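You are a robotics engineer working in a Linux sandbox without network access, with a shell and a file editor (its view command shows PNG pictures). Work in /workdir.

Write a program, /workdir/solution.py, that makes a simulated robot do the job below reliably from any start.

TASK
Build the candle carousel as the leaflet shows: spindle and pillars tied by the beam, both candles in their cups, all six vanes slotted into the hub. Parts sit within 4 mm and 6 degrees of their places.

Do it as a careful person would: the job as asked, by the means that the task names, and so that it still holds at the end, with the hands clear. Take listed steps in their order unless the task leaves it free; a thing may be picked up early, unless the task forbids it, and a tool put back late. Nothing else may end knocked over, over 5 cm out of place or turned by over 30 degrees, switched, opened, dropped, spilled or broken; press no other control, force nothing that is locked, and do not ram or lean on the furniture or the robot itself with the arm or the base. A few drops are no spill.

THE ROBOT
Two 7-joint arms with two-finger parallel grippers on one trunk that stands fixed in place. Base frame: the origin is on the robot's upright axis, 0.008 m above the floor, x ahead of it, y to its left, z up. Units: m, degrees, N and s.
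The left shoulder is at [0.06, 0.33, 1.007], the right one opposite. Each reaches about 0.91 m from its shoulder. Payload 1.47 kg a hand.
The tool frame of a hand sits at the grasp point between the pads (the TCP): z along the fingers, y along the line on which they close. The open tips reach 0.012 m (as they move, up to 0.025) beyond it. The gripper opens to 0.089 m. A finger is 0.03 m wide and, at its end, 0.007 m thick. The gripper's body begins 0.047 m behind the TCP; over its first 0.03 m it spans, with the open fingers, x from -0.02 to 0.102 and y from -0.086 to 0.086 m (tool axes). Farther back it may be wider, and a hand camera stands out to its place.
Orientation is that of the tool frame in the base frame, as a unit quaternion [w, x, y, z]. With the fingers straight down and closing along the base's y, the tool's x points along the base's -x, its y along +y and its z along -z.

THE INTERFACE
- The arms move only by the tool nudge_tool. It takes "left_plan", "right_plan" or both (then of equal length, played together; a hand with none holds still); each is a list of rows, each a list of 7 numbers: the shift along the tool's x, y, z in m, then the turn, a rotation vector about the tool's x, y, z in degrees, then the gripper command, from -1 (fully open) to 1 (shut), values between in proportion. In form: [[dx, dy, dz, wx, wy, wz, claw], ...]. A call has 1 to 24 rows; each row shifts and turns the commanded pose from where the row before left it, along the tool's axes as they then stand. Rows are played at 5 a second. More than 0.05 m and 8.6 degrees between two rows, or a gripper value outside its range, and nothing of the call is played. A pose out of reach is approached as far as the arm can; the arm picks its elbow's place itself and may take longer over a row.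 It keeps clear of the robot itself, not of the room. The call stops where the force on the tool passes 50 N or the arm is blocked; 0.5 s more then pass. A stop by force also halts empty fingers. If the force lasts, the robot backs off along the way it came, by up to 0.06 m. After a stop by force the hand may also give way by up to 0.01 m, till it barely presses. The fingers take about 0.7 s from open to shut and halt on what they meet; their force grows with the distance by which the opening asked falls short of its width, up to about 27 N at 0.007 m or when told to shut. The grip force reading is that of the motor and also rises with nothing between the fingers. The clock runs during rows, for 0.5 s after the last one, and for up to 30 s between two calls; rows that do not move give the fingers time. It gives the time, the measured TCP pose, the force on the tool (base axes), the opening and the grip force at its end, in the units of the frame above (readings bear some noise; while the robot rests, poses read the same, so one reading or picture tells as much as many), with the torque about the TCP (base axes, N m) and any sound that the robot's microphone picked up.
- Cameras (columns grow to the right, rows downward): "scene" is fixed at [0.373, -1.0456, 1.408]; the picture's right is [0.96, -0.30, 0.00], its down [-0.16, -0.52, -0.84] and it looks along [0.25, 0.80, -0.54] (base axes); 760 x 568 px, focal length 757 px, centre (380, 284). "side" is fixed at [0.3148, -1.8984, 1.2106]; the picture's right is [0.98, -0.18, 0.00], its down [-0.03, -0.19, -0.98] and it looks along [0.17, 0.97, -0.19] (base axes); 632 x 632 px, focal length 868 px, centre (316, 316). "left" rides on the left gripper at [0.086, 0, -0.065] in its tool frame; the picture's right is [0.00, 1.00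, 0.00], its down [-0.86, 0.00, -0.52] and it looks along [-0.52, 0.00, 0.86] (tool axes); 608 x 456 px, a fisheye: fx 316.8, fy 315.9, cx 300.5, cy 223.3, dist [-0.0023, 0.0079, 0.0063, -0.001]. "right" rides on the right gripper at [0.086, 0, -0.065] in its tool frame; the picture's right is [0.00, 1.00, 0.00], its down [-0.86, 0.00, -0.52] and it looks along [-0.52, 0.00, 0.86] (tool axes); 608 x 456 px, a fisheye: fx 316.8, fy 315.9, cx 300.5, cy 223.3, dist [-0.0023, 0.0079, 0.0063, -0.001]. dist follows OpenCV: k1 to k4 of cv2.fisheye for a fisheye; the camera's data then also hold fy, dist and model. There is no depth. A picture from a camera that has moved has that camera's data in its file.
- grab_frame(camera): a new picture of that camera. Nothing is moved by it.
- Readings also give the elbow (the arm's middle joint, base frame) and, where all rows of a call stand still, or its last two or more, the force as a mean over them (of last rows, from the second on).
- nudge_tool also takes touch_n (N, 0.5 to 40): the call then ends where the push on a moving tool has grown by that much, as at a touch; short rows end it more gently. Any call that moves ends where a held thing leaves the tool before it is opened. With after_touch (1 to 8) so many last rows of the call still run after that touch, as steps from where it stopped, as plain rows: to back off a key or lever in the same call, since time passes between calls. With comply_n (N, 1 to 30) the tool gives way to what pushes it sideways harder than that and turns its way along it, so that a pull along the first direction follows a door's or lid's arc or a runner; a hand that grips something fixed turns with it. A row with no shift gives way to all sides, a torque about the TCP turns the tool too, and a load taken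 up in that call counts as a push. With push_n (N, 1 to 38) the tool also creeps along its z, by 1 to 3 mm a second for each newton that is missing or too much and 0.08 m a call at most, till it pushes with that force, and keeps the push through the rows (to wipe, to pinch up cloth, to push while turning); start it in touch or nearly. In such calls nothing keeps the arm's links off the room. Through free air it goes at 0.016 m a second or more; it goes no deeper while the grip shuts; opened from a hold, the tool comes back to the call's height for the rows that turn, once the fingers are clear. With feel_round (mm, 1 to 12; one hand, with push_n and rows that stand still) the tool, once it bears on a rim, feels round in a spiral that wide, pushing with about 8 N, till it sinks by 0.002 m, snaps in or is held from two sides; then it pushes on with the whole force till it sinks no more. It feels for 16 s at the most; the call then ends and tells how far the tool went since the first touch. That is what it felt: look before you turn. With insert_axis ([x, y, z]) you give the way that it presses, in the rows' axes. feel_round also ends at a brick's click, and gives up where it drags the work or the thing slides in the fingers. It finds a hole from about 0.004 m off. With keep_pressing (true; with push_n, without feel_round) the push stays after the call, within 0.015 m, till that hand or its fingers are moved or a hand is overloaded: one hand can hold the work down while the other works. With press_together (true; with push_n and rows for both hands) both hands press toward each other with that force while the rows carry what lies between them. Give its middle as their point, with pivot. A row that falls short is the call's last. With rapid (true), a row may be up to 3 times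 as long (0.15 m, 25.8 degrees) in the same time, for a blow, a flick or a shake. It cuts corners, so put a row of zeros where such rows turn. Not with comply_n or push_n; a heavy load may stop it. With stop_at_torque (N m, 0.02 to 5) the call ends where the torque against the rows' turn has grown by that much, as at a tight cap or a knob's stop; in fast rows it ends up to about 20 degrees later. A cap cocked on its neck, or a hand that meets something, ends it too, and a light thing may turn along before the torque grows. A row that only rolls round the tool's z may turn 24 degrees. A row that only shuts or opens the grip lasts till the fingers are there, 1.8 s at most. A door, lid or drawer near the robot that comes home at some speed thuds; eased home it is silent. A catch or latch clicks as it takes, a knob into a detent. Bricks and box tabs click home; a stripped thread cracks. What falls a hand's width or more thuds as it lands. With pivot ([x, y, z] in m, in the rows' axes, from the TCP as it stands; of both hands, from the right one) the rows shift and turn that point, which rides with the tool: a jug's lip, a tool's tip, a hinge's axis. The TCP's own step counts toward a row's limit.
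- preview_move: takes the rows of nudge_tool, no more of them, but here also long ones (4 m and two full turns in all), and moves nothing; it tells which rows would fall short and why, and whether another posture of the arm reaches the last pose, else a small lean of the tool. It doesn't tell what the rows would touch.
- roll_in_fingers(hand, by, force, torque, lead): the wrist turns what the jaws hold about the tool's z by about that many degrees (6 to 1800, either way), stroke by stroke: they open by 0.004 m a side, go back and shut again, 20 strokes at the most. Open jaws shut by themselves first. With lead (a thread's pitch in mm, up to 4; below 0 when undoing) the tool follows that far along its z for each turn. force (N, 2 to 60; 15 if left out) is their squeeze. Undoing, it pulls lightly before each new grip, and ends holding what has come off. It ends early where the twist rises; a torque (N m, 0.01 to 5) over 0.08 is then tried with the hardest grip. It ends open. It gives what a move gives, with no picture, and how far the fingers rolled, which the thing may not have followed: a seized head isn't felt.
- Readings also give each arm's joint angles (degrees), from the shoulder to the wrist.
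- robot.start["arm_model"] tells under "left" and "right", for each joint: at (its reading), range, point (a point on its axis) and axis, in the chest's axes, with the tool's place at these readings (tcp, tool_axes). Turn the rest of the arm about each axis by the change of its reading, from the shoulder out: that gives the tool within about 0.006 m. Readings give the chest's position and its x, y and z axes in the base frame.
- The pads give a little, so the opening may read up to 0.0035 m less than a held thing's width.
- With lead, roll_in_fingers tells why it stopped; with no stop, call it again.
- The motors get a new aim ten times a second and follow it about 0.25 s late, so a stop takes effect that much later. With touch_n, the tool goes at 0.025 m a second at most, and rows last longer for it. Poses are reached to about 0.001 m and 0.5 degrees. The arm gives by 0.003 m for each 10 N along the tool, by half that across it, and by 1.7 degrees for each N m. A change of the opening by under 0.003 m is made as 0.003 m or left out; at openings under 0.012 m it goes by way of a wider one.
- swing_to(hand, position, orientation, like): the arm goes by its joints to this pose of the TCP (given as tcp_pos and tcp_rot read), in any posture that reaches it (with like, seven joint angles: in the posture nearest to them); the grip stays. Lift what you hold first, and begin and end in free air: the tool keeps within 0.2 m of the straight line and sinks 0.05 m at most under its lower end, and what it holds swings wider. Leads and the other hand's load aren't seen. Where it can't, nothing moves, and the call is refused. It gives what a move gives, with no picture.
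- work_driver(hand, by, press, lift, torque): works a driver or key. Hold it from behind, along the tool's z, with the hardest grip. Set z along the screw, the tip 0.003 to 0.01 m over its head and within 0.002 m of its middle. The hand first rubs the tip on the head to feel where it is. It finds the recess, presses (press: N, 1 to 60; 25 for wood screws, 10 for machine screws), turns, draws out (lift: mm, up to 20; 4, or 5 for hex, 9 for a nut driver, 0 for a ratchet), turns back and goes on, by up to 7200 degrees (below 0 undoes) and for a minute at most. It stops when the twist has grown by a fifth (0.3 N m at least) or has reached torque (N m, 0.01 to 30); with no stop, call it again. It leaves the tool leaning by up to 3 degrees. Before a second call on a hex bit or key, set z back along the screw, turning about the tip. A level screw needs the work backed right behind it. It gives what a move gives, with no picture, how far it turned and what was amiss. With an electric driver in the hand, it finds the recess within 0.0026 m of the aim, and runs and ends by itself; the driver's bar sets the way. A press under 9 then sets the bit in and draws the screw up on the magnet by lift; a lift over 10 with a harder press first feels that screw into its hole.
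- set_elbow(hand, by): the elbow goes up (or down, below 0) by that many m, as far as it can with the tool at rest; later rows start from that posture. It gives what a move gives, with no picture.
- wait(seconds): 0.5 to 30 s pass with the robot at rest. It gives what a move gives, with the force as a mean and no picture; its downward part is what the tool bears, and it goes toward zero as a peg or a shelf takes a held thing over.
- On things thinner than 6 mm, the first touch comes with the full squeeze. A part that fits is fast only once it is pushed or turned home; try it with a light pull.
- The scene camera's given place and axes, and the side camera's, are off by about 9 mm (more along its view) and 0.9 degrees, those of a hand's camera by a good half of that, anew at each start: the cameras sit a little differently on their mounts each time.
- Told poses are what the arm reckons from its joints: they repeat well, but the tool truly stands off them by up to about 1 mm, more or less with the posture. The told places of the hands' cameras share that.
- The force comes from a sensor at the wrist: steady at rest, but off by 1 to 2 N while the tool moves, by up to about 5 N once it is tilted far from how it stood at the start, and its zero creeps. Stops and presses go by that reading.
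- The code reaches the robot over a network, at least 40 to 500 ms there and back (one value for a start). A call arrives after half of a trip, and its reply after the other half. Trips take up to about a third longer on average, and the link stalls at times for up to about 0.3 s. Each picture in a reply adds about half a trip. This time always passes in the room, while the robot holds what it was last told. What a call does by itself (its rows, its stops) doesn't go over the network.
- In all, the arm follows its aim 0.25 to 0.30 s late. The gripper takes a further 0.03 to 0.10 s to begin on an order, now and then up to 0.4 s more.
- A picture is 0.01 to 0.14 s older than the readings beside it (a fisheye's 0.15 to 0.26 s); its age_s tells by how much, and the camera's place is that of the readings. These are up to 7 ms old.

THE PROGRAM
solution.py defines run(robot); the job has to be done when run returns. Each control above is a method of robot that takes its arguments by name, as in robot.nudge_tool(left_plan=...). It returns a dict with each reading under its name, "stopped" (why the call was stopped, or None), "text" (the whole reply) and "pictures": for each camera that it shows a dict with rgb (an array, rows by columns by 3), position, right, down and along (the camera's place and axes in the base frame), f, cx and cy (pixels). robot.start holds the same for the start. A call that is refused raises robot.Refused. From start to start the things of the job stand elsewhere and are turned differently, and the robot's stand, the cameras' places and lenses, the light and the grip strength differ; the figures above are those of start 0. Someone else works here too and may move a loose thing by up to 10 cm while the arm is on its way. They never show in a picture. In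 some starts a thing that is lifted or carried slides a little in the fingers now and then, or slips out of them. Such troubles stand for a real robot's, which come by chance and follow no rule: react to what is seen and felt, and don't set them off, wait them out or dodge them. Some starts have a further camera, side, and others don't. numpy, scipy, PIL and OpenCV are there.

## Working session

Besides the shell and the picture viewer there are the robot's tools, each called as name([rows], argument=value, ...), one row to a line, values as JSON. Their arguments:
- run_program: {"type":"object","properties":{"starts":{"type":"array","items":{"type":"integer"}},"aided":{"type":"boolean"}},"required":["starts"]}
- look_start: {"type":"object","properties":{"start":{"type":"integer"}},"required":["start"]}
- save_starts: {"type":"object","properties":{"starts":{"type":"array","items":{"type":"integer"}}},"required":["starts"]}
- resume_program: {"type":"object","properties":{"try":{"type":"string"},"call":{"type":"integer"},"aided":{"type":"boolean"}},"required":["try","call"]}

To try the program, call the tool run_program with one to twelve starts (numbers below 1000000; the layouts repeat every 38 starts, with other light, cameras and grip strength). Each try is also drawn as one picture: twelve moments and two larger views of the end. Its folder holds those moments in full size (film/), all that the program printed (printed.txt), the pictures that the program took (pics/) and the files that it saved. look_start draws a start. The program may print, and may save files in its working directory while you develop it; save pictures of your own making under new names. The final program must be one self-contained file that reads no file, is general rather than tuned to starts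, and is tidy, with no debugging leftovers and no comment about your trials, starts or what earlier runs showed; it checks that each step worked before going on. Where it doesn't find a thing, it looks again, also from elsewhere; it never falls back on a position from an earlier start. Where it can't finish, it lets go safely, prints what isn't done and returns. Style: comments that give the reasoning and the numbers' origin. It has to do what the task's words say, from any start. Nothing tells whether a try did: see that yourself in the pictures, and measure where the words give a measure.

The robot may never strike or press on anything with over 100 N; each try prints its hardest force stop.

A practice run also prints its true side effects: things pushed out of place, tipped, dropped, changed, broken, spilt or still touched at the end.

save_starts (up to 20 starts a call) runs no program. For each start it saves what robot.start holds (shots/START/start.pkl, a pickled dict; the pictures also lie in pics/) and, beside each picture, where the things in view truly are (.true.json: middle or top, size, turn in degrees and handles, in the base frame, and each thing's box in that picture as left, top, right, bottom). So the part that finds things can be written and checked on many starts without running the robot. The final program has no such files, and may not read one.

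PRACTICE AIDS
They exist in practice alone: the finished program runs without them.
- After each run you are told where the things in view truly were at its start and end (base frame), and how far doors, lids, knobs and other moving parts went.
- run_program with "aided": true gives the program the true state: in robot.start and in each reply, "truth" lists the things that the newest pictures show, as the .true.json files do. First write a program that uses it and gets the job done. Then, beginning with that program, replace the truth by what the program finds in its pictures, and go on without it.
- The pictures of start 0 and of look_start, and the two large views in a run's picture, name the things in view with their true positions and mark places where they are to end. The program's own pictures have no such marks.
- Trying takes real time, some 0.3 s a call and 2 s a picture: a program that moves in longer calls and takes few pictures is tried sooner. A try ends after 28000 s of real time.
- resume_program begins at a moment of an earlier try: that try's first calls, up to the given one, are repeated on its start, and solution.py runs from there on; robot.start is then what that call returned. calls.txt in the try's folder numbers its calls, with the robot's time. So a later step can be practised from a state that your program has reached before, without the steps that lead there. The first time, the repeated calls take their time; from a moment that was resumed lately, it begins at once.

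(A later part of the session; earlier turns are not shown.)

```bash
cd /workdir && sed -n 1,330p src/j_job.py
```

```text
# ======================================================================================
# The job
# ======================================================================================

def ring(radius, z, x=0):
    return [(x * X + radius * heading(angle) + z * Z) * MM for angle in range(0, 360, 90)]


# A joint is made by lowering a part through depth (mm), onto what is named. sights are the
# points around it, in the part's frame, that a camera has to see.
Joint = collections.namedtuple('Joint', 'onto depth sights')
JOINTS = {
    SPINDLE: [Joint('bearing', 18, ring(7, 4))],
    PILLAR: [Joint('socket', 13, ring(9, 4))],
    CANDLE: [Joint('cup', 13.5, ring(11, 4))],
    BEAM: [Joint('needle', 12, ring(8, -6)),
           Joint('pegs', PEG, ring(13, -4, -SOCKET_SPAN) + ring(13, -4, SOCKET_SPAN))],
    HUB: [Joint('needle', HUB_HOLE, ring(8, -6))],
    VANE: [Joint('slot', 2 * VANE_HALF, ring(11, -2, -5))],
}
HOVER = 8        # mm above a joint's mouth at which the part is looked at
TOUCH = 2.5      # N: above the noise of a moving tool, and too little to shift a part in the fingers
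PATIENCE = 5     # tries after which a step is given up


def grip_doubt(part):
    """Flat pads leave a part free to slide and to swivel between them, and no more."""
    return doubt((2.5, 0.3, 2.5), (0.4, 3, 0.4), inverse(part.pose))


class Job(Planner):
    def __init__(self, robot):
        super().__init__(robot)
        self.errands = {}    # the posture that an arm is working toward

    # ---- taking and leaving ----

    def approach(self, part, arm, grasp, stop):
        """Put the open fingers round a part, after a last look at it from close by."""
        part.pose = part.pose @ inverse(part.place) @ stop.pose
        self.errands = {arm: stop.angles}
        self.clear_away(self.other(arm))
        arm.set_gap(grasp.gap)
        self.travel(arm, stop.pose @ grasp.pose @ shift(z=-STAND_OFF), stop.angles)
        views = self.look(arm)
        if part.bearer:
            self.measure(views)
            share, _ = agreement(views, part.bearer, self.things)
        else:
            share, _ = refine(views, part, self.things, level_doubt(part, (2, 2, 0.2), (0.02, 0.02, 1.5)), 16)
        log('pre-grasp', part.shape.name, round(share, 2), mmdeg(inverse(stop.pose) @ part.place))  # DEV
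        snap(views, [part], self.things)  # DEV
        if share < SURE * (0.6 if part.bearer else 1) or apart(stop.pose, part.place)[0] > 10 * MM:
            raise Mishap(f'the {part.shape.name} is not where it was')
        goal = part.place @ grasp.pose @ inverse(arm.error.pose)
        near, nearer = goal @ raised(-35), goal @ raised(-4)
        if arm.play(arm.line(near, 5) + arm.line(nearer, 5, near) + arm.line(goal, 1.5, nearer), touch_n=4):
            # Round a lying part, the lower finger may reach the table a little early.
            if apart(goal, arm.pose)[0] > 5 * MM:
                raise Mishap(f'the fingers met something on their way to the {part.shape.name}')

    def take_hold(self, part, arm, grasp, stop):
        self.approach(part, arm, grasp, stop)
        arm.set_gap(0)
        log('gap', arm.gap, arm.force)  # DEV
        if not grasp.width - 3.5 < arm.gap < grasp.width + 1.5:
            gap = arm.gap
            arm.set_gap(max(grasp.gap, gap + 6))
            raise Mishap(f'the fingers shut to {gap:.1f} mm on the {part.shape.name}')

    def pick(self, carry):
        part, arm, grasp = carry.part, carry.arm, carry.grasp
        self.take_hold(part, arm, grasp, carry.start)
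        part.pose, part.holder = inverse(grasp.pose), arm
        arm.load, arm.grasp, arm.astray, start = part, grasp, False, arm.aim
        try:
            fumble(self, arm)  # DEV
            arm.move(lifted(start, 45 * MM), 5)
        except Mishap:
            # What is still in the fingers goes back down where it came from.
            if arm.load:
                arm.glide(start, 1.5, touch_n=TOUCH)
                self.let_go(arm)
            raise

    def let_go(self, arm, bearer=None):
        part, arm.load = arm.load, None
        part.pose = inverse(bearer.place) @ part.place if bearer else part.place
        part.holder, part.bearer = None, bearer
        arm.set_gap(arm.grasp.gap)
        self.back_off(arm)

    @staticmethod
    def back_off(arm):
        arm.play([arm.aim @ raised(-back) for back in (3, 7, 13, 22, 36, 55)])

    def clear_away(self, arm):
        """Park an arm, and before it the other one if that bars its way."""
        if not self.route(arm, arm.perch, arm.parked):
            self.park(self.other(arm))
        self.park(arm)

    def set_down(self, carry):
        """Lower the held part till it touches, and let go of it."""
        arm, goal = carry.arm, carry.end.pose @ inverse(carry.part.pose)
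        self.errands = {arm: carry.end.angles}
        self.travel(arm, lifted(goal, (90 if arm.astray else 30) * MM), carry.end.angles)
        arm.glide(lifted(goal, -20 * MM), 1.4, touch_n=TOUCH)
        log('put down', (arm.pose - goal)[:3, 3] * 1e3)  # DEV
        self.let_go(arm)

    def lay_over(self, carry):
        self.set_down(carry)
        part = carry.part
        part.pose = carry.end.pose
        spread = level_doubt(part, (3, 3, 0.2), (0.02, 0.02, 4))
        if refine(self.look(carry.arm), part, self.things, spread, 30)[0] < SURE:
            raise Mishap(f'the {part.shape.name} did not stay as it was put down')

    # ---- making a joint ----

    def target(self, carry, joint):
        """The part's pose with the joint made, going by the latest fit."""
        pose = self.bearer_for(carry.part.shape).place @ carry.way
        if joint.onto == 'needle':
            pose[:3, 3] = apply(self.seated(SPINDLE)[0].place, SPINDLE_LENGTH * MM * Z) - joint.depth * MM * Z
        if joint.onto == 'pegs':
            a, b = (apply(pillar.place, PILLAR_LENGTH * MM * Z) for pillar in self.seated(PILLAR))
            pose = frame((a + b) / 2 - joint.depth * MM * Z, Z, (b - a) * np.sign((b - a) @ pose[:3, 0]))
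        return pose

    def watch(self, carry, joint):
        """Views of a joint: two from the free hand, square to each other, and the holder's own."""
        arm, watcher = carry.arm, self.other(carry.arm)
        watcher.set_gap(min(watcher.asked_gap, 30))
        target = self.target(carry, joint)
        points = np.vstack([apply(pose, joint.sights) for pose in (carry.part.place, target @ raised(joint.depth))])
        covers = [(thing.shape, thing.place) for thing in (*self.things, arm.hand)]
        # The watcher also keeps clear of where the holder goes next.
        goal = target @ inverse(carry.part.pose)
        rivals = [arm.angles, *arm.solve(np.array([goal, goal @ shift(z=-STAND_OFF)]), arm.angles)[0]]
        views = []

        def dislike(sights):
            taken = [unit((view.camera[:3, 3] - points.mean(0))[:2]) for view in views]
            return steepness(sights) + sum(6 * (unit(sights[:, :2]) @ old) ** 4 for old in taken)

        for _ in range(2):
            pose, angles = self.vantage(watcher, points, dislike, covers, rivals)
            if pose is None:
                break
            log('watch', ((pose @ watcher.mount.pose)[:3, 3] - points.mean(0)) * 1e3, angles.round())  # DEV
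            if apart(pose, watcher.pose)[0] > 1 * MM:
                self.travel(watcher, pose, angles)
            views += self.look(watcher)
        return views + self.look(arm)

    def lower(self, arm, target, joint):
        """Lower the held part toward target till it touches; returns how many mm it is short."""
        def station(height):
            # The hand turns only in steps of about 0.8 degrees, so its turn is taken as it is read.
            reach = (arm.load.place - arm.pose)[:3, 3]
            return shift(*apply(target, height * MM * Z) - reach - arm.aim[:3, 3]) @ arm.aim

        arm.move(station(joint.depth + HOVER - 1), 5)
        # A stop comes 0.25 s late, so the rows are short at the mouth and at the bottom.
        heights = np.r_[joint.depth + np.array([4, 2, 1, 0, -1, -2]),
                        np.linspace(joint.depth - 4, 2.5, int(joint.depth / 3.5)), np.arange(1.2, -4, -1.2)]
        f0 = arm.force; off = np.zeros(2)  # DEV
        stopped = arm.play([station(height) for height in heights], touch_n=TOUCH)
        short = (arm.pose - station(0))[:3, 3] @ target[:3, 2] / MM
        log('peck', arm.load.shape.name, self.aside, off[:2], 'left', round(short, 1), 'of', joint.depth, bool(stopped), ((arm.pose - station(short))[:3, 3] @ target[:3, :2]) * 1e3, arm.force - f0)  # DEV
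        return short

    def see_held(self, views, part):
        """Fit the held part and the carousel to the views; returns whether the part shows."""
        self.measure(views, part, grip_doubt(part))
        return agreement(views, part, self.things)[0] > SURE

    def find_held(self, views, part):
        """The same, and if the part doesn't show there, for one that has slid a long way."""
        before = part.pose
        if not self.see_held(views, part):
            part.pose = before
            for times, reach in ((5, 70), (2, 30)):
                Fit(views, {part: times ** 2 * grip_doubt(part)}, self.things).hunt(part, [part], reach)
            if not self.see_held(views, part):
                part.pose, part.holder.astray = before, True
                raise Mishap(f'the {part.shape.name} has shifted in the fingers')

    def glance(self, part):
        """Whether the held part shows about where it was in the fingers, from where the hands are.
        Two views are too few to trust a fit that says otherwise."""
        before = part.pose
        if self.see_held(self.look(*self.arms), part) and apart(before, part.pose)[0] < 2 * MM:
            return True
        part.pose = before
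        return False

    def is_made(self, carry, joint):
        """Whether the joint looks made; a part that gives way in the fingers only feels so."""
        if not self.glance(carry.part):
            self.find_held(self.watch(carry, joint), carry.part)
        off = inverse(self.target(carry, joint)) @ carry.part.place
        log('made?', mmdeg(off))  # DEV
        return max(length(off[:2, 3]), off[2, 3]) < 3 * MM and angle_between(off[:3, 2], Z) < 7

    def join(self, carry, joint):
        """Line the held part up by sight and lower it, till it goes in.

        The arm lands about 0.3 mm off its aim, which is all the play that a joint has, so it may
        take several tries. They spread out in a sunflower pattern, in case the views mislead,
        and more so along the pads, which is the way that the holder's own camera sees least well.
        """
        arm, part = carry.arm, carry.part
        near = False
        for tries in range(32):
            # The base stays put under a touch on the rim, but all that stands on it shifts a little.
            if not (near and tries % 4 and (part.shape in RODS or self.glance(part))):
                self.find_held(self.watch(carry, joint), part)
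            aside = np.array([0.26, 0.19, 0]) * MM * np.sqrt(tries) * heading(137.5 * tries)
            target = self.target(carry, joint) @ shift(*aside)
            self.aside = mmdeg(inverse(self.target(carry, joint)) @ target)[:2]  # DEV
            hover = target @ raised(joint.depth + HOVER) @ inverse(arm.error.pose @ part.pose)
            distance, angle = apart(hover, arm.pose)
            if self.clearances(arm, (target @ inverse(part.pose))[None], arm.angles[None], arm.gap).min() < -2 * MM:
                arm.astray = True
                raise Mishap(f'the {part.shape.name} has slid so that the fingers are in its way')
            log('correction', mmdeg(inverse(arm.pose @ part.pose) @ hover @ part.pose))  # DEV
            if angle > 0.8:
                arm.move(hover, 3)
            near = distance < 10 * MM and angle < 6
            if near and self.lower(arm, target, joint) < 2.5 and self.is_made(carry, joint):
                return
            arm.move(hover, 3)
        raise Mishap(f'the {part.shape.name} did not go onto the {joint.onto}')

    def seat(self, carry):
        arm, part = carry.arm, carry.part
        self.errands = {arm: carry.end.angles}
        first = JOINTS[part.shape][0]
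        hover = self.target(carry, first) @ raised(first.depth + HOVER) @ inverse(part.pose)
        self.travel(arm, lifted(hover, 30 * MM), carry.end.angles)
        if arm.glide(hover, 3, touch_n=TOUCH):
            arm.move(lifted(arm.aim, HOVER * MM), 3)
        for joint in JOINTS[part.shape]:
            self.join(carry, joint)
        self.let_go(arm, self.bearer_for(part.shape))
        views = self.look(*self.arms)
        self.measure(views, part, PLAY[part.shape] + SEAT_DOUBT / 2)
        log('PLACED', part.shape.name, part.pose[:3, 3] * 1e3, mmdeg(inverse(self.nominal(part)) @ part.pose))  # DEV
        if agreement(views, part, self.things)[0] < SURE or not self.at_home(part):
            part.pose, part.bearer = part.place, None
            raise Mishap(f'the {part.shape.name} does not seem to sit right')

    # ---- turning the hub ----

    def stroke_toward(self, angles):
        """The easiest stroke by one of angles, or else part of the way; or None."""
        return next(filter(None, (self.stroke(np.divide(angles, parts)) for parts in (1, 2, 3))), None)

    def turn_hub(self, stroke):
        """Turn the hub by a vane, which also brings a leaning frame upright."""
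        if not stroke:
            raise Mishap('no hand can turn the hub')
        _, vane, arm, grasp, stop, angle = stroke
        log('TURN', arm.name, round(stroke[0], 2), grasp.pitch, round(angle))  # DEV
        hub = self.seated(HUB)[0]
        before = bearing(hub.pose[:, 0])
        self.take_hold(vane, arm, grasp, stop)
        angle += wrap(before - bearing(hub.pose[:, 0]))
        seat = self.base.pose @ SEATS[HUB][0]
        upright = seat @ inverse(self.base.pose @ swayed(HUB, SEATS[HUB][0], self.sway))
        # The joints lag unevenly; at 2 degrees a row the tool keeps to the arc.
        arc = [self.about_spindle(part_way) @ upright for part_way in np.linspace(0, angle, 2 + int(abs(angle) / 2))]
        start, rows = arm.aim, arm.line(upright @ arm.aim, 1.5)
        for stretch in np.array_split(arc, 1 + len(arc) // 12):
            stopped, rows = arm.play(rows + list(stretch @ start), touch_n=6), []
            if stopped or arm.contorted():
                break
        log('turned', stopped, arm.force, self.sway * 1e3)  # DEV
        arm.set_gap(grasp.gap)
        self.back_off(arm)
        if stopped:
            raise Mishap(stopped)
        hub.pose = inverse(self.base.pose) @ stretch[-1] @ hub.place
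        self.measure(self.look(arm))

    def askew(self):
        """The turn that brings two vanes over the beam, as the leaflet shows them from above."""
        return wrap(-bearing(self.seated(HUB)[0].pose[:, 0]), 60)

    def offer_slot(self):
        """The slots for the next vane, with the hub turned till one of them is easy to reach.

        The first three vanes go into every other slot, as in the leaflet; that keeps the hub level.
        """
        slots = self.free_seats(VANE)
        threes = [[slot for slot in SEATS[VANE][k::2] if any(slot is free for free in slots)] for k in (0, 1)]
        if 0 < len(threes[0]) != len(threes[1]) > 0:
            slots = min(threes, key=len)
        for _ in range(4):
            now = self.direct(self.at_hand(VANE), slots)
            anyhow = self.direct_anywhere()
            if not self.seated(VANE) or not anyhow or (now and now.cost < anyhow.cost + 0.8):
                break
            turns = [wrap(bearing(anyhow.way[:, 0]) - bearing(slot[:, 0])) for slot in slots]
            least = min(turns, key=abs)
            # Within 20 degrees of the best side a slot is as good as there.
            stroke = self.stroke_toward([angle - np.clip(angle / 2, -20, 20)
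                                         for angle in turns if abs(angle) < abs(least) + 45])
            if not stroke:
                return self.free_seats(VANE)
            self.turn_hub(stroke)
        return slots

    def direct_anywhere(self):
        """The easiest Carry of a vane if a free slot faced any way wanted."""
        things = self.things
        self.things = [thing for thing in things if thing not in self.seated(VANE)]
        carry = self.direct(self.at_hand(VANE), [spin @ SEATS[VANE][0] for spin in ROUND])
        self.things = things
        return carry

    # ---- the steps ----

    def at_hand(self, shape):
        """The loose parts to choose from; one that is held or lies on the base comes first."""
```

```bash
cd /workdir && sed -n 331,700p src/j_job.py; cat tap.py; cat dev.py; cat build.sh
```

```text
        parts = self.loose(shape)
        return ([part for part in parts if part.holder]
                or [part for part in parts if length((part.place - self.base.pose)[:2, 3]) < BASE.extent[0]] or parts)

    def add(self, shape):
        """Bring a part of that shape into its seat, or a carry nearer to it."""
        parts = self.at_hand(shape)
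        if not parts:
            raise Mishap(f'no loose {shape.name} was found')
        if self.bears_more(shape):
            raise Mishap(f'the {shape.name} cannot be put in under what is built')
        if shape is VANE:
            ways = self.offer_slot()
        else:
            # The far seat first, while nothing stands in front of it.
            seat = max(self.free_seats(shape), key=lambda pose: (self.base.pose @ pose)[0, 3])
            ways = [seat @ spin for spin in SPINS[shape]]
        carry = self.direct(parts, ways)
        if not carry or carry.cost > 2 * DETOUR:
            anywhere = [spin @ SEATS[VANE][0] for spin in ROUND] if shape is VANE else ways
            detour = next(filter(None, (self.indirect(part, anywhere) for part in parts)), None)
            if not carry or (detour and detour.cost + DETOUR < carry.cost):
                carry = detour
        if not carry:
            raise Mishap(f'no hand can bring the {shape.name} to its place')
        log('PLAN', shape.name, carry.arm.name, round(carry.cost, 2), carry.grasp.pitch, carry.start.angles.round(), carry.way is not None, carry.end.angles.round())  # DEV
        if not carry.part.holder:
            self.pick(carry)
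        if carry.way is None:
            self.lay_over(carry)
        else:
            self.seat(carry)

    def withdraw(self):
        """Take both hands up out of the work and park them."""
        self.things = [thing for thing in self.things if not thing.holder or thing.holder.load is thing]
        for arm in self.arms:
            if arm.load:
                arm.glide(lifted(arm.aim, 30 * MM), 5)
            elif self.clearances(arm, arm.pose[None], arm.angles[None], arm.gap).min() < 15 * MM:
                self.back_off(arm)
        for arm in sorted(self.arms, key=lambda arm: bool(arm.load)):
            if arm.load and arm.astray:
                self.unload(arm)
            self.clear_away(arm)

    def unload(self, arm):
        carry = self.indirect(arm.load)
        if not carry:
            raise Mishap(f'there is no place to put the {arm.load.shape.name} down')
        self.set_down(carry)

    def undone(self):
        """What is still to do, in order: for each step its name, and what does it or part of it."""
        steps = [(f'{shape.name} {number + 1} of {len(seats)}', functools.partial(self.add, shape))
                 for shape, seats in SEATS.items() for number in range(len(self.seated(shape)), len(seats))]
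        if self.seated(VANE) and self.sway.any():
            steps.insert(0, ('setting the frame upright', lambda: self.turn_hub(self.stroke([0]))))
        if self.seated(VANE) and abs(self.askew()) > 2.5:
            steps.append(('turning two vanes over the beam', lambda: self.turn_hub(self.stroke_toward([self.askew()]))))
        return steps

    def build(self):
        """Work through the steps. After a mishap, and before ending, all is looked over anew."""
        for arm in self.arms:
            arm.glide(lifted(arm.pose, max(arm.shoulder[2] + 0.1 - arm.pose[2, 3], 0)), 40)
        tries, lost = collections.Counter(), True
        while True:
            name, step = ('looking', self.look_over) if lost or not self.undone() else self.undone()[0]
            tries[name] += 1
            if tries[name] > PATIENCE:
                return
            self.errands = {}
            try:
                step()
            except Mishap as mishap:
                log('MISHAP', name, mishap)  # DEV
                for arm, posture in self.errands.items():
                    self.setbacks[arm].append(posture)
                lost = True
                continue
            if name == 'looking' and not self.undone():
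                return
            tries['looking'], lost = 0, False

    def look_over(self):
        self.withdraw()
        self.survey()

    def leave(self):
        """Put down what is still held, and take the hands away."""
        with contextlib.suppress(Mishap):
            self.withdraw()
        for arm in self.arms:
            with contextlib.suppress(Mishap):
                if arm.load:
                    self.unload(arm)
        with contextlib.suppress(Mishap):
            self.withdraw()


def run(robot):
    job = Job(robot)
    job.build()
    job.leave()
    undone = [name for name, _ in job.undone()]
    print('Not done: ' + ', '.join(undone) + '.' if undone else 'The carousel is built.')


# ---- dev only ----
import pickle as _pk, time as _time, traceback as _tb
_run = run
_logf = None
def log(*a):
    global _logf
    if _logf is None: _logf = open('log.txt', 'w')
    print(f'[{_Tap.n} {_Tap.t:.0f}s]', *a, file=_logf, flush=True)
def mmdeg(T): return untwist(T)*[1e3,1e3,1e3,57.3,57.3,57.3]
class _Tap:
    n = 0; t = 0
    def __init__(s, r):
        s.start = dict(r.start); s.start['pictures'] = dict(r.start.get('pictures') or {})
        for n in ('left', 'right'):
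            if n not in s.start['pictures']: s.start['pictures'][n] = r.grab_frame(camera=n)['pictures'][n]
        s._r = r; s.Refused = r.Refused; s._f = open('tape.pkl', 'wb'); _pk.dump(s.start, s._f); s.truth = r.start.get('truth')
    def __getattr__(s, name):
        def call(**k):
            _Tap.n += 1
            try: rep = getattr(s._r, name)(**k)
            except s.Refused as e:
                _pk.dump((name, k, str(e)), s._f); s._f.flush(); log('REFUSED', name, e); raise
            c = dict(rep); c['pictures'] = {n: {a: b for a, b in p.items() if a != 'rgb'} for n, p in rep.get('pictures', {}).items()}
            _pk.dump((name, k, c), s._f); s._f.flush(); _Tap.t = rep.get('t', _Tap.t); s.truth = rep.get('truth'); s.last = rep
            return rep
        return call
def run(robot):
    np.set_printoptions(precision=2, suppress=True, linewidth=200)
    t0 = _time.time()
    try: _run(_Tap(robot))
    except Exception: log(_tb.format_exc()); print(_tb.format_exc()[-400:])
    log('END real', round(_time.time() - t0), 'cpu', round(_time.process_time()))
def snap(views, things, others):
    ims = []
    for view in views:
        im = cv2.resize(view.picture['rgb'][..., ::-1], None, fx=3, fy=3, interpolation=cv2.INTER_CUBIC)
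        for t in trace_all([view], things, others, 2):
            pl, cl = t.nearest_edges(np.zeros(t.count))
            for q, e, c in zip(view.pixels(apply(view.place(t.thing), t.points)), pl, cl):
                cv2.circle(im, tuple(int(v) for v in np.round((q * 3 + 1) * 16)), 22, (0,255,0) if abs(e) < .5 and c > .2 else (0,255,255) if abs(e) < 1 and c > .1 else (255,0,255), -1, cv2.LINE_AA, 4)
        ims.append(im)
    cv2.imwrite(f'snap{_Tap.n:03d}.jpg', np.hstack(ims), [1, 85])
    cs = [np.clip(v.pixels(v.place(things[-1])[:3, 3]) * 3, 320, [1824 - 320, 1368 - 320]).astype(int) for v in views]
    cv2.imwrite(f'zoom{_Tap.n:03d}.jpg', np.hstack([im[y-300:y+300, x-300:x+300] for im, (x, y) in zip(ims, cs)]), [1, 92])
def dump_state(job, name):
    arms = job.arms; T = list(job.things)
    T += [x for x in [job.base, job.leaflet] if x and x not in T]
    d = dict(n=len(job.things), things=[(t.shape.name, t.pose, arms.index(t.holder) if t.holder else None, T.index(t.bearer) if t.bearer in T else None) for t in T],
             arms=[dict(pose=a.pose, angles=a.angles, gap=a.gap, aim=a.aim, asked_gap=a.asked_gap, mount=a.mount.pose, error=a.error.pose, load=T.index(a.load) if a.load in T else None,
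                        grasp=GRASPS[a.load.shape].index(a.grasp) if a.load and a.grasp in GRASPS[a.load.shape] else None) for a in arms],
             table=(job.table.height, job.table.outline), sway=job.sway)
    _pk.dump(d, open(name, 'wb'))
_init = Job.__init__
def _keep(self, robot): _Tap.job = self; _init(self, robot)
Job.__init__ = _keep
_log = log
def log(*a):
    _log(*a)
    if a[0] in ('MISHAP', 'PLAN', 'TURN', 'SURVEY'): dump_state(_Tap.job, f'{getattr(_Tap, "dir", ".")}/state{_Tap.n}{a[0][0]}.pkl')
def fumble(*a): pass
import pickle,json,types,time,glob,sys,os
for f in sorted(glob.glob('/workdir/src/*.py')): exec(compile(open(f).read(),f,'exec'))
from mont import mont,crop
from truth import truth
np.set_printoptions(precision=2,suppress=True,linewidth=200)
def mmdeg(T): return untwist(T)*[1e3,1e3,1e3,57.3,57.3,57.3]
def fake(s): return types.SimpleNamespace(start=pickle.load(open(f'/workdir/shots/{s%38}/start.pkl','rb')))
def draw(view,things,box=None,others=(),size=600):
    tr=trace_all([view],things,others,2)
    px=[view.pixels(apply(view.place(t.thing),t.points)) for t in tr]
    if box is None:
        a=np.vstack(px) if px else np.array([[0,0],[608,456]]); c=(a.min(0)+a.max(0))/2; r=(a.max(0)-a.min(0)).max()/2+12; box=(c[0],c[1],r)
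    x,y,r=box; k=size/2/r
    im=crop(view.picture['rgb'][...,::-1].copy(),x,y,r,size)
    for t,p in zip(tr,px):
        pl,cl=t.nearest_edges(np.zeros(t.count))
        for q,e,c in zip(p,pl,cl):
            cv2.circle(im,tuple(int(v) for v in np.round((q-[x-r,y-r])*k*16)),int(np.clip(6*k,6,20)),(0,255,0) if abs(e)<.5 and c>.2 else (0,255,255) if abs(e)<1 and c>.1 else (255,0,255),-1,cv2.LINE_AA,4)
    return im
def tape(d):
    f=open(d+'/tape.pkl','rb'); start=pickle.load(f); out=[]
    pics=sorted((p for p in glob.glob(d+'/pics/*.png') if not os.path.basename(p).startswith('000')),key=lambda p:int(os.path.basename(p).split('_')[0]))
    while True:
        try: out.append(pickle.load(f))
        except EOFError: break
    js=[(json.load(open(p[:-3]+'json')),p) for p in pics]
    for n,k,r in out:
        if n=='grab_frame':
            for p in r['pictures'].values():
                while js and not np.allclose(js[0][0]['position'],p['position'],atol=2e-4): js.pop(0)
                p['file']=js.pop(0)[1] if js else None
    return start,out
def fill(rep):
    for p in rep.get('pictures',{}).values():
        if 'rgb' not in p: p['rgb']=(cv2.imdecode(p['png'],1) if 'png' in p else cv2.imread(p['file'])[...,::-1].copy())
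    return rep
def views_of(d):
    start,calls=tape(d); R=types.SimpleNamespace(start=start); C=Cell(R); V=[]
    for n,k,rep in calls:
        if n=='grab_frame':
            R.grab_frame=lambda camera:fill(rep); V+=C.look(*[a for a in C.arms if a.name==k['camera']])
        elif isinstance(rep,dict) and 't' in rep:
            for a in C.arms: a.read(rep)
    return C,V
def true_things(s):
    if isinstance(s,str):
        st,calls=tape(s); T=list({(t['name'],tuple(np.round(t['centre'],2))):t for r in [st]+[c[2] for c in calls] for t in r.get('truth') or []}.values())
    else: T=truth(s%38)
    tz=[t for t in T if 'base' in t['name']][0]['foot_top_z'][0]; out=[]
    for t in T:
        n=t['name'].split()[-1]; P=shift(*t['centre'])@turn(Z,t['yaw']); sh=globals().get(n.upper())
        if sh is None: continue
        if n=='vane': P=P@(turn(Y,3) if t['tilt']<10 else turn(Y,6.5)@turn(X,-33.3))@shift(-.0375)
        elif n=='spindle' and t['tilt']>10: P=shift(*t['centre'])@turn(Z,t['yaw'])@turn(Y,29.5)@shift(0,0,-.1)
        else: P=P@shift(0,0,-t['size'][2]/2)@turn(Z,90 if n=='rail' else 0)
        if P is not None: out.append(Thing(sh,P))
    return tz,out
def log(*a): pass
def snap(*a): pass
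def state(run,name):
    d='/workdir/runs/'+run; J=Job(types.SimpleNamespace(start=pickle.load(open(d+'/tape.pkl','rb')))); s=pickle.load(open(f'{d}/state{name}.pkl','rb'))
    T=[Thing(globals()[n.upper()],p,None if h is None else J.arms[h]) for n,p,h,b in s['things']]
    for t,(n,p,h,b) in zip(T,s['things']):
        t.bearer=None if b is None else T[b]
        if n in('base','leaflet'): setattr(J,n,t)
    J.things=T[:s['n']]; J.table=Table(*s['table']); J.sway=s['sway']
    for a,e in zip(J.arms,s['arms']):
        for k in('pose','angles','gap','aim','asked_gap'): setattr(a,k,e[k])
        a.mount.pose=e['mount']; a.error.pose=e['error']; a.hand=Thing(hand_shape(round(a.gap,1)),np.eye(4),a)
        if e['load'] is not None: a.load=T[e['load']]; a.grasp=GRASPS[a.load.shape][e['grasp'] or 0]
    return J
#!/bin/sh
cd /workdir; cat src/*.py "$@" > solution.py
```

```bash
cd /workdir && cat src/f_arm.py src/g_cell.py
```

```text
# ======================================================================================
# An arm: its joints, and the rows that move it
# ======================================================================================

class Mishap(Exception):
    """A step did not go as planned; the message says what was seen or felt."""


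class Arm:
    OPEN = 88.9      # mm
    WRIST = 0.247    # m from the TCP back to the sixth joint

    def __init__(self, robot, name):
        self.robot, self.name = robot, name
        start = robot.start
        model = start['arm_model'][name]
        chest = frame(start['chest position'], *np.array(start['chest axes'])[[2, 0]])
        self.model_angles, self.limits = np.array(model['at']), np.array(model['range'])
        self.points, self.axes = apply(chest, model['point']), unit(rotate(chest, model['axis']))
        self.model_tool = chest @ frame(model['tcp'], *np.array(model['tool_axes'])[[2, 0]])
        self.shoulder = self.points[0]
        self.side = np.sign(self.shoulder[1])
        self.gap, self.hand, self.load, self.grasp = np.inf, None, None, None
        self.astray = False    # whether the load hangs in the fingers in a way that isn't known
        self.read(start)
        self.aim, self.asked_gap = self.pose, self.OPEN
        self.told_mount = inverse(self.pose) @ told_camera(start['pictures'][name])
        self.mount, self.error = Placed(self.told_mount), Placed(np.eye(4))
        self.cast = colour_cast(start['pictures'][name]['rgb'])
        # The arm parks high on its own side, out of the other's way.
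        self.perch = shift(*self.shoulder + [0.33, 0.06 * self.side, 0.14]) @ turn(Y, -20) @ DOWN
        self.parked = self.postures(self.perch[None])[0][0]

    def read(self, reply):
        w, *xyz = reply[self.name + '_tcp_rot']
        self.pose = shift(*reply[self.name + '_tcp_pos'])
        self.pose[:3, :3] = Rotation.from_quat([*xyz, w]).as_matrix()
        self.angles = np.array(reply[self.name + '_joint angles'])
        self.force = np.array(reply[self.name + '_ft_force'])
        gap = reply[self.name + '_finger_gap'] / MM
        if abs(gap - self.gap) > 0.25:    # less is noise
            self.gap, self.hand = gap, Thing(hand_shape(round(gap, 1)), np.eye(4), self)

    def check_grip(self):
        """A part that slides may be caught again by a thinner piece: a needle, a peg or a blade."""
        part = self.load
        if part and self.gap < 1:
            self.load = None
            raise Mishap(f'the {part.shape.name} slipped out of the {self.name} hand')
        if part and self.gap < self.grasp.width - 4.5 and not self.astray:
            self.astray = True
            raise Mishap(f'the {part.shape.name} slid far in the {self.name} hand')

    # ---- joints ----

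    def forward(self, angles):
        """For rows of joint angles: the tool's poses, and each joint's point and axis."""
        poses = np.tile(np.eye(4), (len(angles), 1, 1))
        points, axes = np.empty((2, len(angles), 7, 3))
        turns = np.radians(angles - self.model_angles)[:, :, None, None]
        for j, (point, axis) in enumerate(zip(self.points, self.axes)):
            rotation = poses[:, :3, :3]
            points[:, j], axes[:, j] = rotation @ point + poses[:, :3, 3], rotation @ axis
            cross = np.array([[0, -axis[2], axis[1]], [axis[2], 0, -axis[0]], [-axis[1], axis[0], 0]])
            rotation = rotation @ (np.eye(3) + np.sin(turns[:, j]) * cross
                                   + (1 - np.cos(turns[:, j])) * (cross @ cross))
            poses[:, :3, :3], poses[:, :3, 3] = rotation, points[:, j] - rotation @ point
        return poses @ self.model_tool, points, axes

    def solve(self, poses, near, rounds=16):
        """Joint angles for poses by damped least squares, and by how much (m) each falls short."""
        angles = np.broadcast_to(near, (len(poses), 7))
        lever = 0.2    # m that a radian counts for
        for left in range(rounds, 0, -1):
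            tools, points, axes = self.forward(angles)
            turned = Rotation.from_matrix(poses[:, :3, :3] @ tools[:, :3, :3].transpose(0, 2, 1))
            miss = np.c_[poses[:, :3, 3] - tools[:, :3, 3], lever * turned.as_rotvec()]
            moves = np.concatenate([np.cross(axes, tools[:, None, :3, 3] - points), lever * axes], 2)
            # What freedom is left keeps the elbow up.
            ease = -np.radians(angles) * [0, 0, 0.2 * (left > 3), 0, 0, 0, 0]
            wanted = miss - np.einsum('nj,njk->nk', ease, moves)
            normal = moves.transpose(0, 2, 1) @ moves + 1e-4 * np.eye(6)
            step = np.degrees(ease + (moves @ np.linalg.solve(normal, wanted[..., None]))[..., 0])
            step /= np.maximum(np.abs(step).max(1, keepdims=True) / 25, 1)
            angles = np.clip(angles + step, self.limits[:, 0] + 4, self.limits[:, 1] - 4)
        return angles, length(miss)

    def first_guess(self, poses, bend):
        """Postures near poses, with the elbow up and the wrist bent one way (1) or the other (-1)."""
        angles = np.tile([0.0, 5, 0, 115, 0, 50 * bend, 0], (len(poses), 1))
        wrists = poses[:, :3, 3] - self.WRIST * poses[:, :3, 2]

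        def swivel(joint, now, wanted):
            axis = axes[:, joint]
            now, wanted = np.cross(axis, now), np.cross(axis, wanted)
            sine, cosine = (np.cross(now, wanted) * axis).sum(1), (now * wanted).sum(1)
            angles[:, joint] = wrap(angles[:, joint] + np.degrees(np.arctan2(sine, cosine)))

        _, points, axes = self.forward(angles)
        swivel(0, points[:, 4] - self.shoulder, wrists - self.shoulder)
        bends = np.linspace(178, 25, 20)
        spans = length(self.forward(np.outer(bends, np.eye(7)[3]))[1][:, 4] - self.shoulder)
        angles[:, 3] = np.interp(length(wrists - self.shoulder) - 0.04 * bend, spans, bends)
        _, points, axes = self.forward(angles)
        swivel(1, points[:, 4] - self.shoulder, wrists - self.shoulder)
        for joint, column in ((4, 2), (5, 2), (6, 0)):
            tools, _, axes = self.forward(angles)
            swivel(joint, tools[:, :3, column], poses[:, :3, column])
        return angles

    def postures(self, poses, near=None):
        """The easiest posture for each pose, or the one near that given; and its strain, which
        is infinite out of reach."""
        guesses = ([self.first_guess(poses, bend) for bend in (1, -1)] if near is None
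                   else [np.tile(near, (len(poses), 1))])
        angles, short = self.solve(np.vstack([poses] * len(guesses)), np.vstack(guesses))
        strain = np.where(short < 0.5 * MM, self.strain(angles), np.inf)
        best = strain.reshape(len(guesses), -1).argmin(0) * len(poses) + np.arange(len(poses))
        return angles[best], strain[best]

    def strain(self, angles):
        """How awkward postures are: near a joint's limit, stretched out, or with the wrist rolled."""
        room = np.minimum(angles - self.limits[:, 0], self.limits[:, 1] - angles)
        cramped = (ramp(room, np.array([40, 40, 40, 25, 50, 30, 50]), 0) ** 2).sum(1)
        return 3 * cramped + 3 * ramp(angles[:, 3], 60, 25) ** 2 + (angles[:, 4] / 160) ** 2 + (angles[:, 2] / 70) ** 2

    def contorted(self):
        """Rows that lead past a straight wrist make the elbow wander, or spin the wrist to its limit."""
        return abs(self.angles[2]) > 35 or abs(self.angles[4]) > 140 or abs(self.angles[6]) > 150

    def link_balls(self, angles):
        """Balls (x, y, z, radius) along the upper arm and the forearm, for rows of joint angles."""
        _, points, axes = self.forward(angles)
        wrist, elbow = points[:, 4], points[:, 3]
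        # The forearm runs along the fifth joint's axis, which passes beside the elbow.
        crook = wrist + axes[:, 4] * ((elbow - wrist) * axes[:, 4]).sum(1, keepdims=True)
        centres = np.concatenate([np.linspace(points[:, 0], elbow, 4, axis=1),
                                  np.linspace(crook, wrist, 7, axis=1)], 1)
        return np.concatenate([centres, np.full((*centres.shape[:2], 1), 0.075)], 2)

    # ---- moving ----

    def play(self, poses, gap=None, **options):
        """Lead the tool through poses, a row each. Returns why it stopped early, or None."""
        self.asked_gap = self.asked_gap if gap is None else min(gap, self.OPEN)
        claw = 1 - 2 * self.asked_gap / self.OPEN
        for first in range(0, len(poses), 24):
            rows, way = [], [self.aim]
            for pose in poses[first:first + 24]:
                # Rows are played to 0.1 mm; rounding them here keeps that from adding up.
                step = untwist(inverse(self.aim) @ pose)
                move, spin = step[:3].round(4), np.degrees(step[3:]).round(2)
                rows.append(np.r_[move, spin, claw].tolist())
                way += self.line(self.aim @ twist(np.r_[move, np.radians(spin)]), 0.5)
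                self.aim = way[-1]
            reply = self.robot.nudge_tool(**{self.name + '_plan': rows}, **options)
            self.read(reply)
            if reply['stopped']:
                # After a touch the rows go on from their own line, as far as the tool got.
                self.aim = min(way, key=lambda pose: length((pose - self.pose)[:3, 3]))
            distance, angle = apart(self.aim, self.pose)
            short = distance > 4 * MM or angle > 2
            if short:
                self.aim = self.pose
            self.check_grip()
            if reply['stopped'] or short:
                'as much as' in str(reply['stopped']) or log(self.name, 'STOP', reply['stopped'], round(distance * 1e3, 1), round(angle, 1))  # DEV
                return reply['stopped'] or 'the arm fell short'
        return None

    def line(self, goal, step, start=None):
        """Poses along the straight line to goal, at most step (mm, or degrees up to 8) apart."""
        start = self.aim if start is None else start
        whole = untwist(inverse(start) @ goal)
        steps = max(length(whole[:3]) / (step * MM), np.degrees(length(whole[3:])) / min(8, step))
        count = max(1, int(np.ceil(steps - 0.01)))
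        return [start @ twist(whole * (i + 1) / count) for i in range(count)]

    def glide(self, goal, step=20, **options):
        return self.play(self.line(goal, step), **options)

    def move(self, goal, step=20, **options):
        """A glide that nothing should stop."""
        stopped = self.glide(goal, step, **options)
        if stopped:
            raise Mishap(stopped)

    def set_gap(self, gap):
        if abs(gap - self.asked_gap) > 0.5:
            self.play([self.aim], gap)

    def swing(self, posture, pose=None, halvings=4):
        """Go by the joints to posture, which puts the tool at pose.

        Where the joints' straight way would take the tool far off its own straight line, the
        robot picks another way, blind to the room. So such a swing is made in halves, as is one
        that the robot refuses; a short one that it refuses goes by rows.
        """
        way = self.forward(np.linspace(self.angles, posture, 9))[0]
        pose = way[-1] if pose is None else pose
        bulges = length((way - np.linspace(way[0], way[-1], 9))[:, :3, 3]).max() > 40 * MM
        x, y, z, w = Rotation.from_matrix(pose[:3, :3]).as_quat().tolist()
        reply = None
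        if not (bulges and halvings):
            with contextlib.suppress(self.robot.Refused):
                reply = self.robot.swing_to(hand=self.name, position=pose[:3, 3].tolist(),
                                            orientation=[w, x, y, z], like=posture.tolist())
        if reply is None:
            long = max(np.divide(apart(pose, self.pose), (0.04, 10))) > 1
            if halvings and (bulges or (long and np.abs(posture - self.angles).max() > 20)):
                self.swing((self.angles + posture) / 2, None, halvings - 1)
                self.swing(posture, pose, halvings - 1)
            else:
                self.move(pose)
            return
        self.read(reply)
        self.aim = pose if apart(pose, self.pose)[0] < 3 * MM else self.pose
        self.check_grip()
        if reply['stopped']:
            raise Mishap(reply['stopped'])

    def follow(self, route, goal):
        self.error = Placed(np.eye(4))    # each posture has an error of its own
        for posture in route[1:-1]:
            self.swing(posture)
        self.swing(route[-1], goal)


# ======================================================================================
# The work cell: keeping clear of things, getting about, and choosing where to look from
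# ======================================================================================

BERTH = 45 * MM    # what a swing keeps clear by where it can, since its path is known only roughly
FAR = 70 * MM      # clearances beyond this are all alike
JOINT_SWEEP = np.array([10, 10, 8, 8, 4, 5, 2.5])    # mm that the hand sweeps for a degree of each joint
HALT = 200         # mm of sweep that take as long as a stop and a start


def carry(poses, points):
    """Points of the tool frame in the base frame, for each of the tool's poses."""
    return points @ poses[:, :3, :3].transpose(0, 2, 1) + poses[:, None, :3, 3]


def crowding(room, berth):
    """For rows of clearances, a cost for coming nearer than berth; infinite where one is a touch."""
    return np.where(room.min(1) < -1 * MM, np.inf, (ramp(room, berth, 0) ** 2).sum(1))


class Cell:
    def __init__(self, robot):
        self.robot = robot
        self.arms = [Arm(robot, 'left'), Arm(robot, 'right')]
        self.things = []
        self.table = None

    def other(self, arm):
        return self.arms[arm is self.arms[0]]

    def standing(self):
        return [thing for thing in self.things if not thing.holder]

    # ---- keeping clear ----

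    def clearances(self, arm, poses, angles, gap, load=None, skip=(), rivals=()):
        """For each pose, the hand's distance from the table, from each thing and from each of
        the other arm's postures in rivals. load is a thing with its pose in the tool frame."""
        balls = hand_shape(round(gap)).balls.copy()
        # The fingertips' shape is known best; what lies farther back gets a wider berth.
        balls[:, 3] += 5 * MM * ramp(balls[:, 2], -10 * MM, -70 * MM)
        if load:
            held = load.shape.balls
            balls = np.vstack([balls, np.c_[apply(load.pose, held[:, :3]), held[:, 3]]])
        links = arm.link_balls(angles)
        centres = np.concatenate([carry(poses, balls[:, :3]), links[:, 4:, :3]], 1)
        radii = np.r_[balls[:, 3], links[0, 4:, 3]]
        low, high = (centres - radii[:, None]).min(1), (centres + radii[:, None]).max(1)

        def from_shape(shape, pose):
            middle, reach = apply(pose, shape.middle), np.abs(pose[:3, :3]) @ shape.extent + FAR
            close = ((low < middle + reach) & (high > middle - reach)).all(1)
            local = apply(inverse(pose), centres[close].reshape(-1, 3))
            sizes = np.tile(radii, close.sum())
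            room = length(np.maximum(np.abs(local - shape.middle) - shape.extent, 0)) - sizes
            near = room < FAR
            result = np.full(len(poses), FAR)
            if near.any():
                room[near] = shape.distance(local[near]) - sizes[near]
                result[close] = room.reshape(-1, len(radii)).min(1)
            return result

        # The arms' own feet and their pedestal end 0.14 m ahead of the shoulders.
        result = [low[:, 2] - self.table.height,
                  (centres[..., 0] - radii)[:, :len(balls)].min(1) - arm.shoulder[0] - 0.08]
        result += [from_shape(thing.shape, thing.place) for thing in self.standing() if thing not in skip]
        other = self.other(arm)
        for posture in rivals:
            hand, tool = hand_shape(round(other.gap)), other.forward(posture[None])[0][0]
            big = np.vstack([other.link_balls(posture[None])[0],
                             np.c_[apply(tool, hand.balls[-3:, :3]), hand.balls[-3:, 3]]])
            room = (cdist(centres.reshape(-1, 3), big[:, :3]) - big[:, 3]).min(1)
            room = (room.reshape(centres.shape[:2]) - radii).min(1)
            if other.load:
                room = np.minimum(room, from_shape(other.load.shape, tool @ other.load.pose))
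            result.append(np.minimum(room, from_shape(hand, tool)) - 25 * MM)
        return np.minimum(np.column_stack(result), FAR)

    # ---- getting about ----

    def waypoints(self, arm, goal, angles, count=40):
        """Postures that may lie on a way to goal: drawn back and up from either end, and between."""
        random = np.random.default_rng(0)
        poses = np.repeat([arm.pose, goal], count, 0)
        steps = np.array([0.15, 0.25, 0.15]) * random.random((2 * count, 3)) * (random.random((2 * count, 3)) < 0.7)
        poses[:, :3, 3] += (-steps[:, :1] * poses[:, :3, 2] + steps[:, 1:2] * Z
                            + steps[:, 2:] * unit(arm.side * Y + random.normal(size=(2 * count, 3))))
        near = arm.solve(poses, np.repeat([arm.angles, angles], count, 0), 8)[0]
        corners = np.array([near[:count], near[count:], np.tile(arm.parked, (count, 1))])
        blends = np.einsum('nk,knj->nj', random.dirichlet([0.8, 0.8, 0.4], count), corners)
        return np.vstack([near, blends, corners[2, :1]])

    def route(self, arm, goal, angles, tries=400):
        """Postures from the arm's own to angles, on a way that is short and roomy; or None.

        The way over the waypoints that looks best is tried, which gives its legs their true
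        costs, till no other way looks much better.
        """
        def room(path):
            return self.clearances(arm, arm.forward(path)[0], path, arm.gap, arm.load,
                                   rivals=[self.other(arm).angles])

        def toll(rooms):
            return crowding(np.maximum(rooms, 0), BERTH)

        @functools.lru_cache(None)
        def leg_cost(i, j):
            along = room(np.linspace(nodes[i], nodes[j], 3 + int(sweeps[i, j] / 25)))
            return HALT + sweeps[i, j] * (1 + 20 * toll(along).mean()) if (along >= least).all() else np.inf

        nodes = np.vstack([arm.angles, angles, self.waypoints(arm, goal, angles)])
        sweeps = cdist(nodes * JOINT_SWEEP, nodes * JOINT_SWEEP, 'cityblock')
        rooms = room(nodes)
        # No way comes nearer to a thing than 8 mm, unless one of its ends does.
        least = np.minimum(np.minimum(rooms[0], np.maximum(rooms[1], 2 * MM)) - 2 * MM, 8 * MM)
        stays = np.where((rooms >= least).all(1), 500 * toll(rooms), np.inf)
        legs = HALT + sweeps + np.add.outer(stays, stays)
        best, cheapest = None, np.inf
        for tried in range(tries):
            costs, following = dijkstra(legs, indices=1, return_predecessors=True)
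            if costs[0] >= 0.8 * cheapest or (best and tried > 80):
                break
            way = [0]
            while way[-1] != 1:
                way.append(following[way[-1]])
            for i, j in zip(way, way[1:]):
                # Where a leg proves poor, others from its waypoints are likely to be so too.
                if leg_cost(i, j) > 2 * legs[i, j]:
                    legs[list({i, j} - {0, 1})] *= 1.3
                legs[i, j] = legs[j, i] = leg_cost(i, j)
            cost = sum(map(leg_cost, way, way[1:]))
            if cost < cheapest:
                best, cheapest = list(nodes[way]), cost
        return best

    def travel(self, arm, goal, near=None):
        """Take the tool to goal through free air, in a posture near the given one."""
        route = self.route(arm, goal, arm.postures(goal[None], near)[0][0])
        if route is None:
            raise Mishap(f'the {arm.name} hand found no free way')
        arm.follow(route, goal)

    def park(self, arm):
        if apart(arm.pose, arm.perch)[0] > 5 * MM:
            self.travel(arm, arm.perch, arm.parked)

    # ---- looking ----

    def look(self, *arms):
        """A view from each of arms. Pictures are a little old, so the arms come to rest first."""
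        reply = self.robot.wait(seconds=0.5)
        for arm in self.arms:
            arm.read(reply)
            arm.check_grip()
        pictures = {arm: self.robot.grab_frame(camera=arm.name)['pictures'][arm.name] for arm in arms}
        for arm, picture in pictures.items():
            # A picture's data tell the hand's turn to one more decimal than the readings.
            arm.pose = told_camera(picture) @ inverse(arm.told_mount)
        return [View(picture, arm, self.arms) for arm, picture in pictures.items()]

    def vantage(self, arm, points, dislike, covers=(), rivals=(), distances=(0.16, 0.2, 0.25, 0.32)):
        """The best pose to see points from and its posture, or two Nones. dislike rates the
        directions from the points to the camera; covers are (shape, pose) that may hide them."""
        middle = points.mean(0)
        directions = np.array([np.cos(rise) * heading(azimuth) + np.sin(rise) * Z
                               for rise in np.radians([5, 17, 30, 45, 60, 75])
                               for azimuth in range(0, 360, 15 if rise < 1 else 30)])
        eyes = np.vstack([middle + distance * directions for distance in distances]
                         + [(arm.pose @ arm.mount.pose)[:3, 3]])
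        costs = dislike(unit(eyes - middle)) + 10 * length(eyes - middle)
        costs[length(eyes - arm.shoulder) > 0.85] = np.inf
        for i in np.flatnonzero(np.isfinite(costs)):
            costs[i] += 8 * hidden(eyes[i], points, covers, 2 * MM).mean()
        holds = np.array([turn(Z, roll) @ turn(X, -tilt) @ inverse(arm.mount.pose)
                          for roll in range(0, 360, 45) for tilt in (0, 18)])
        poses = np.vstack([frame(eye, middle - eye, np.cross(middle - eye, Z)) @ holds
                           for eye in eyes[:-1]] + [arm.pose[None]])
        # Staying put saves a move, which is worth a slightly poorer view.
        costs = np.r_[np.repeat(costs[:-1], len(holds)), costs[-1] - 0.7]
        local = carry(np.linalg.inv(poses), points).reshape(-1, 3)
        lens = self.robot.start['pictures'][arm.name]
        lost = ~in_picture(lens, project(lens, apply(inverse(arm.mount.pose), local)), 20)
        lost |= hand_shape(round(arm.gap)).hides(arm.mount.pose[:3, 3], local, 2 * MM)
        costs += 8 * lost.reshape(len(poses), -1).mean(1)
        best = None, None, np.inf
        order = np.argsort(costs)
        for batch in np.array_split(order, len(order) // 250):
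            if costs[batch[0]] + 0.3 >= best[2]:
                break
            angles, strain = arm.postures(poses[batch])
            total = costs[batch] + strain + np.abs(angles - arm.angles).max(1) / 300
            hopeful = total < best[2]
            if hopeful.any():
                room = self.clearances(arm, poses[batch][hopeful], angles[hopeful], arm.gap, rivals=rivals)
                total[hopeful] += 5 * crowding(room, BERTH)
                for i in np.argsort(total)[:4]:
                    if total[i] < best[2] and self.route(arm, poses[batch][i], angles[i], 20):
                        best = poses[batch][i], angles[i], total[i]
        log('vantage', round(best[2], 2))  # DEV
        return best[:2]
```

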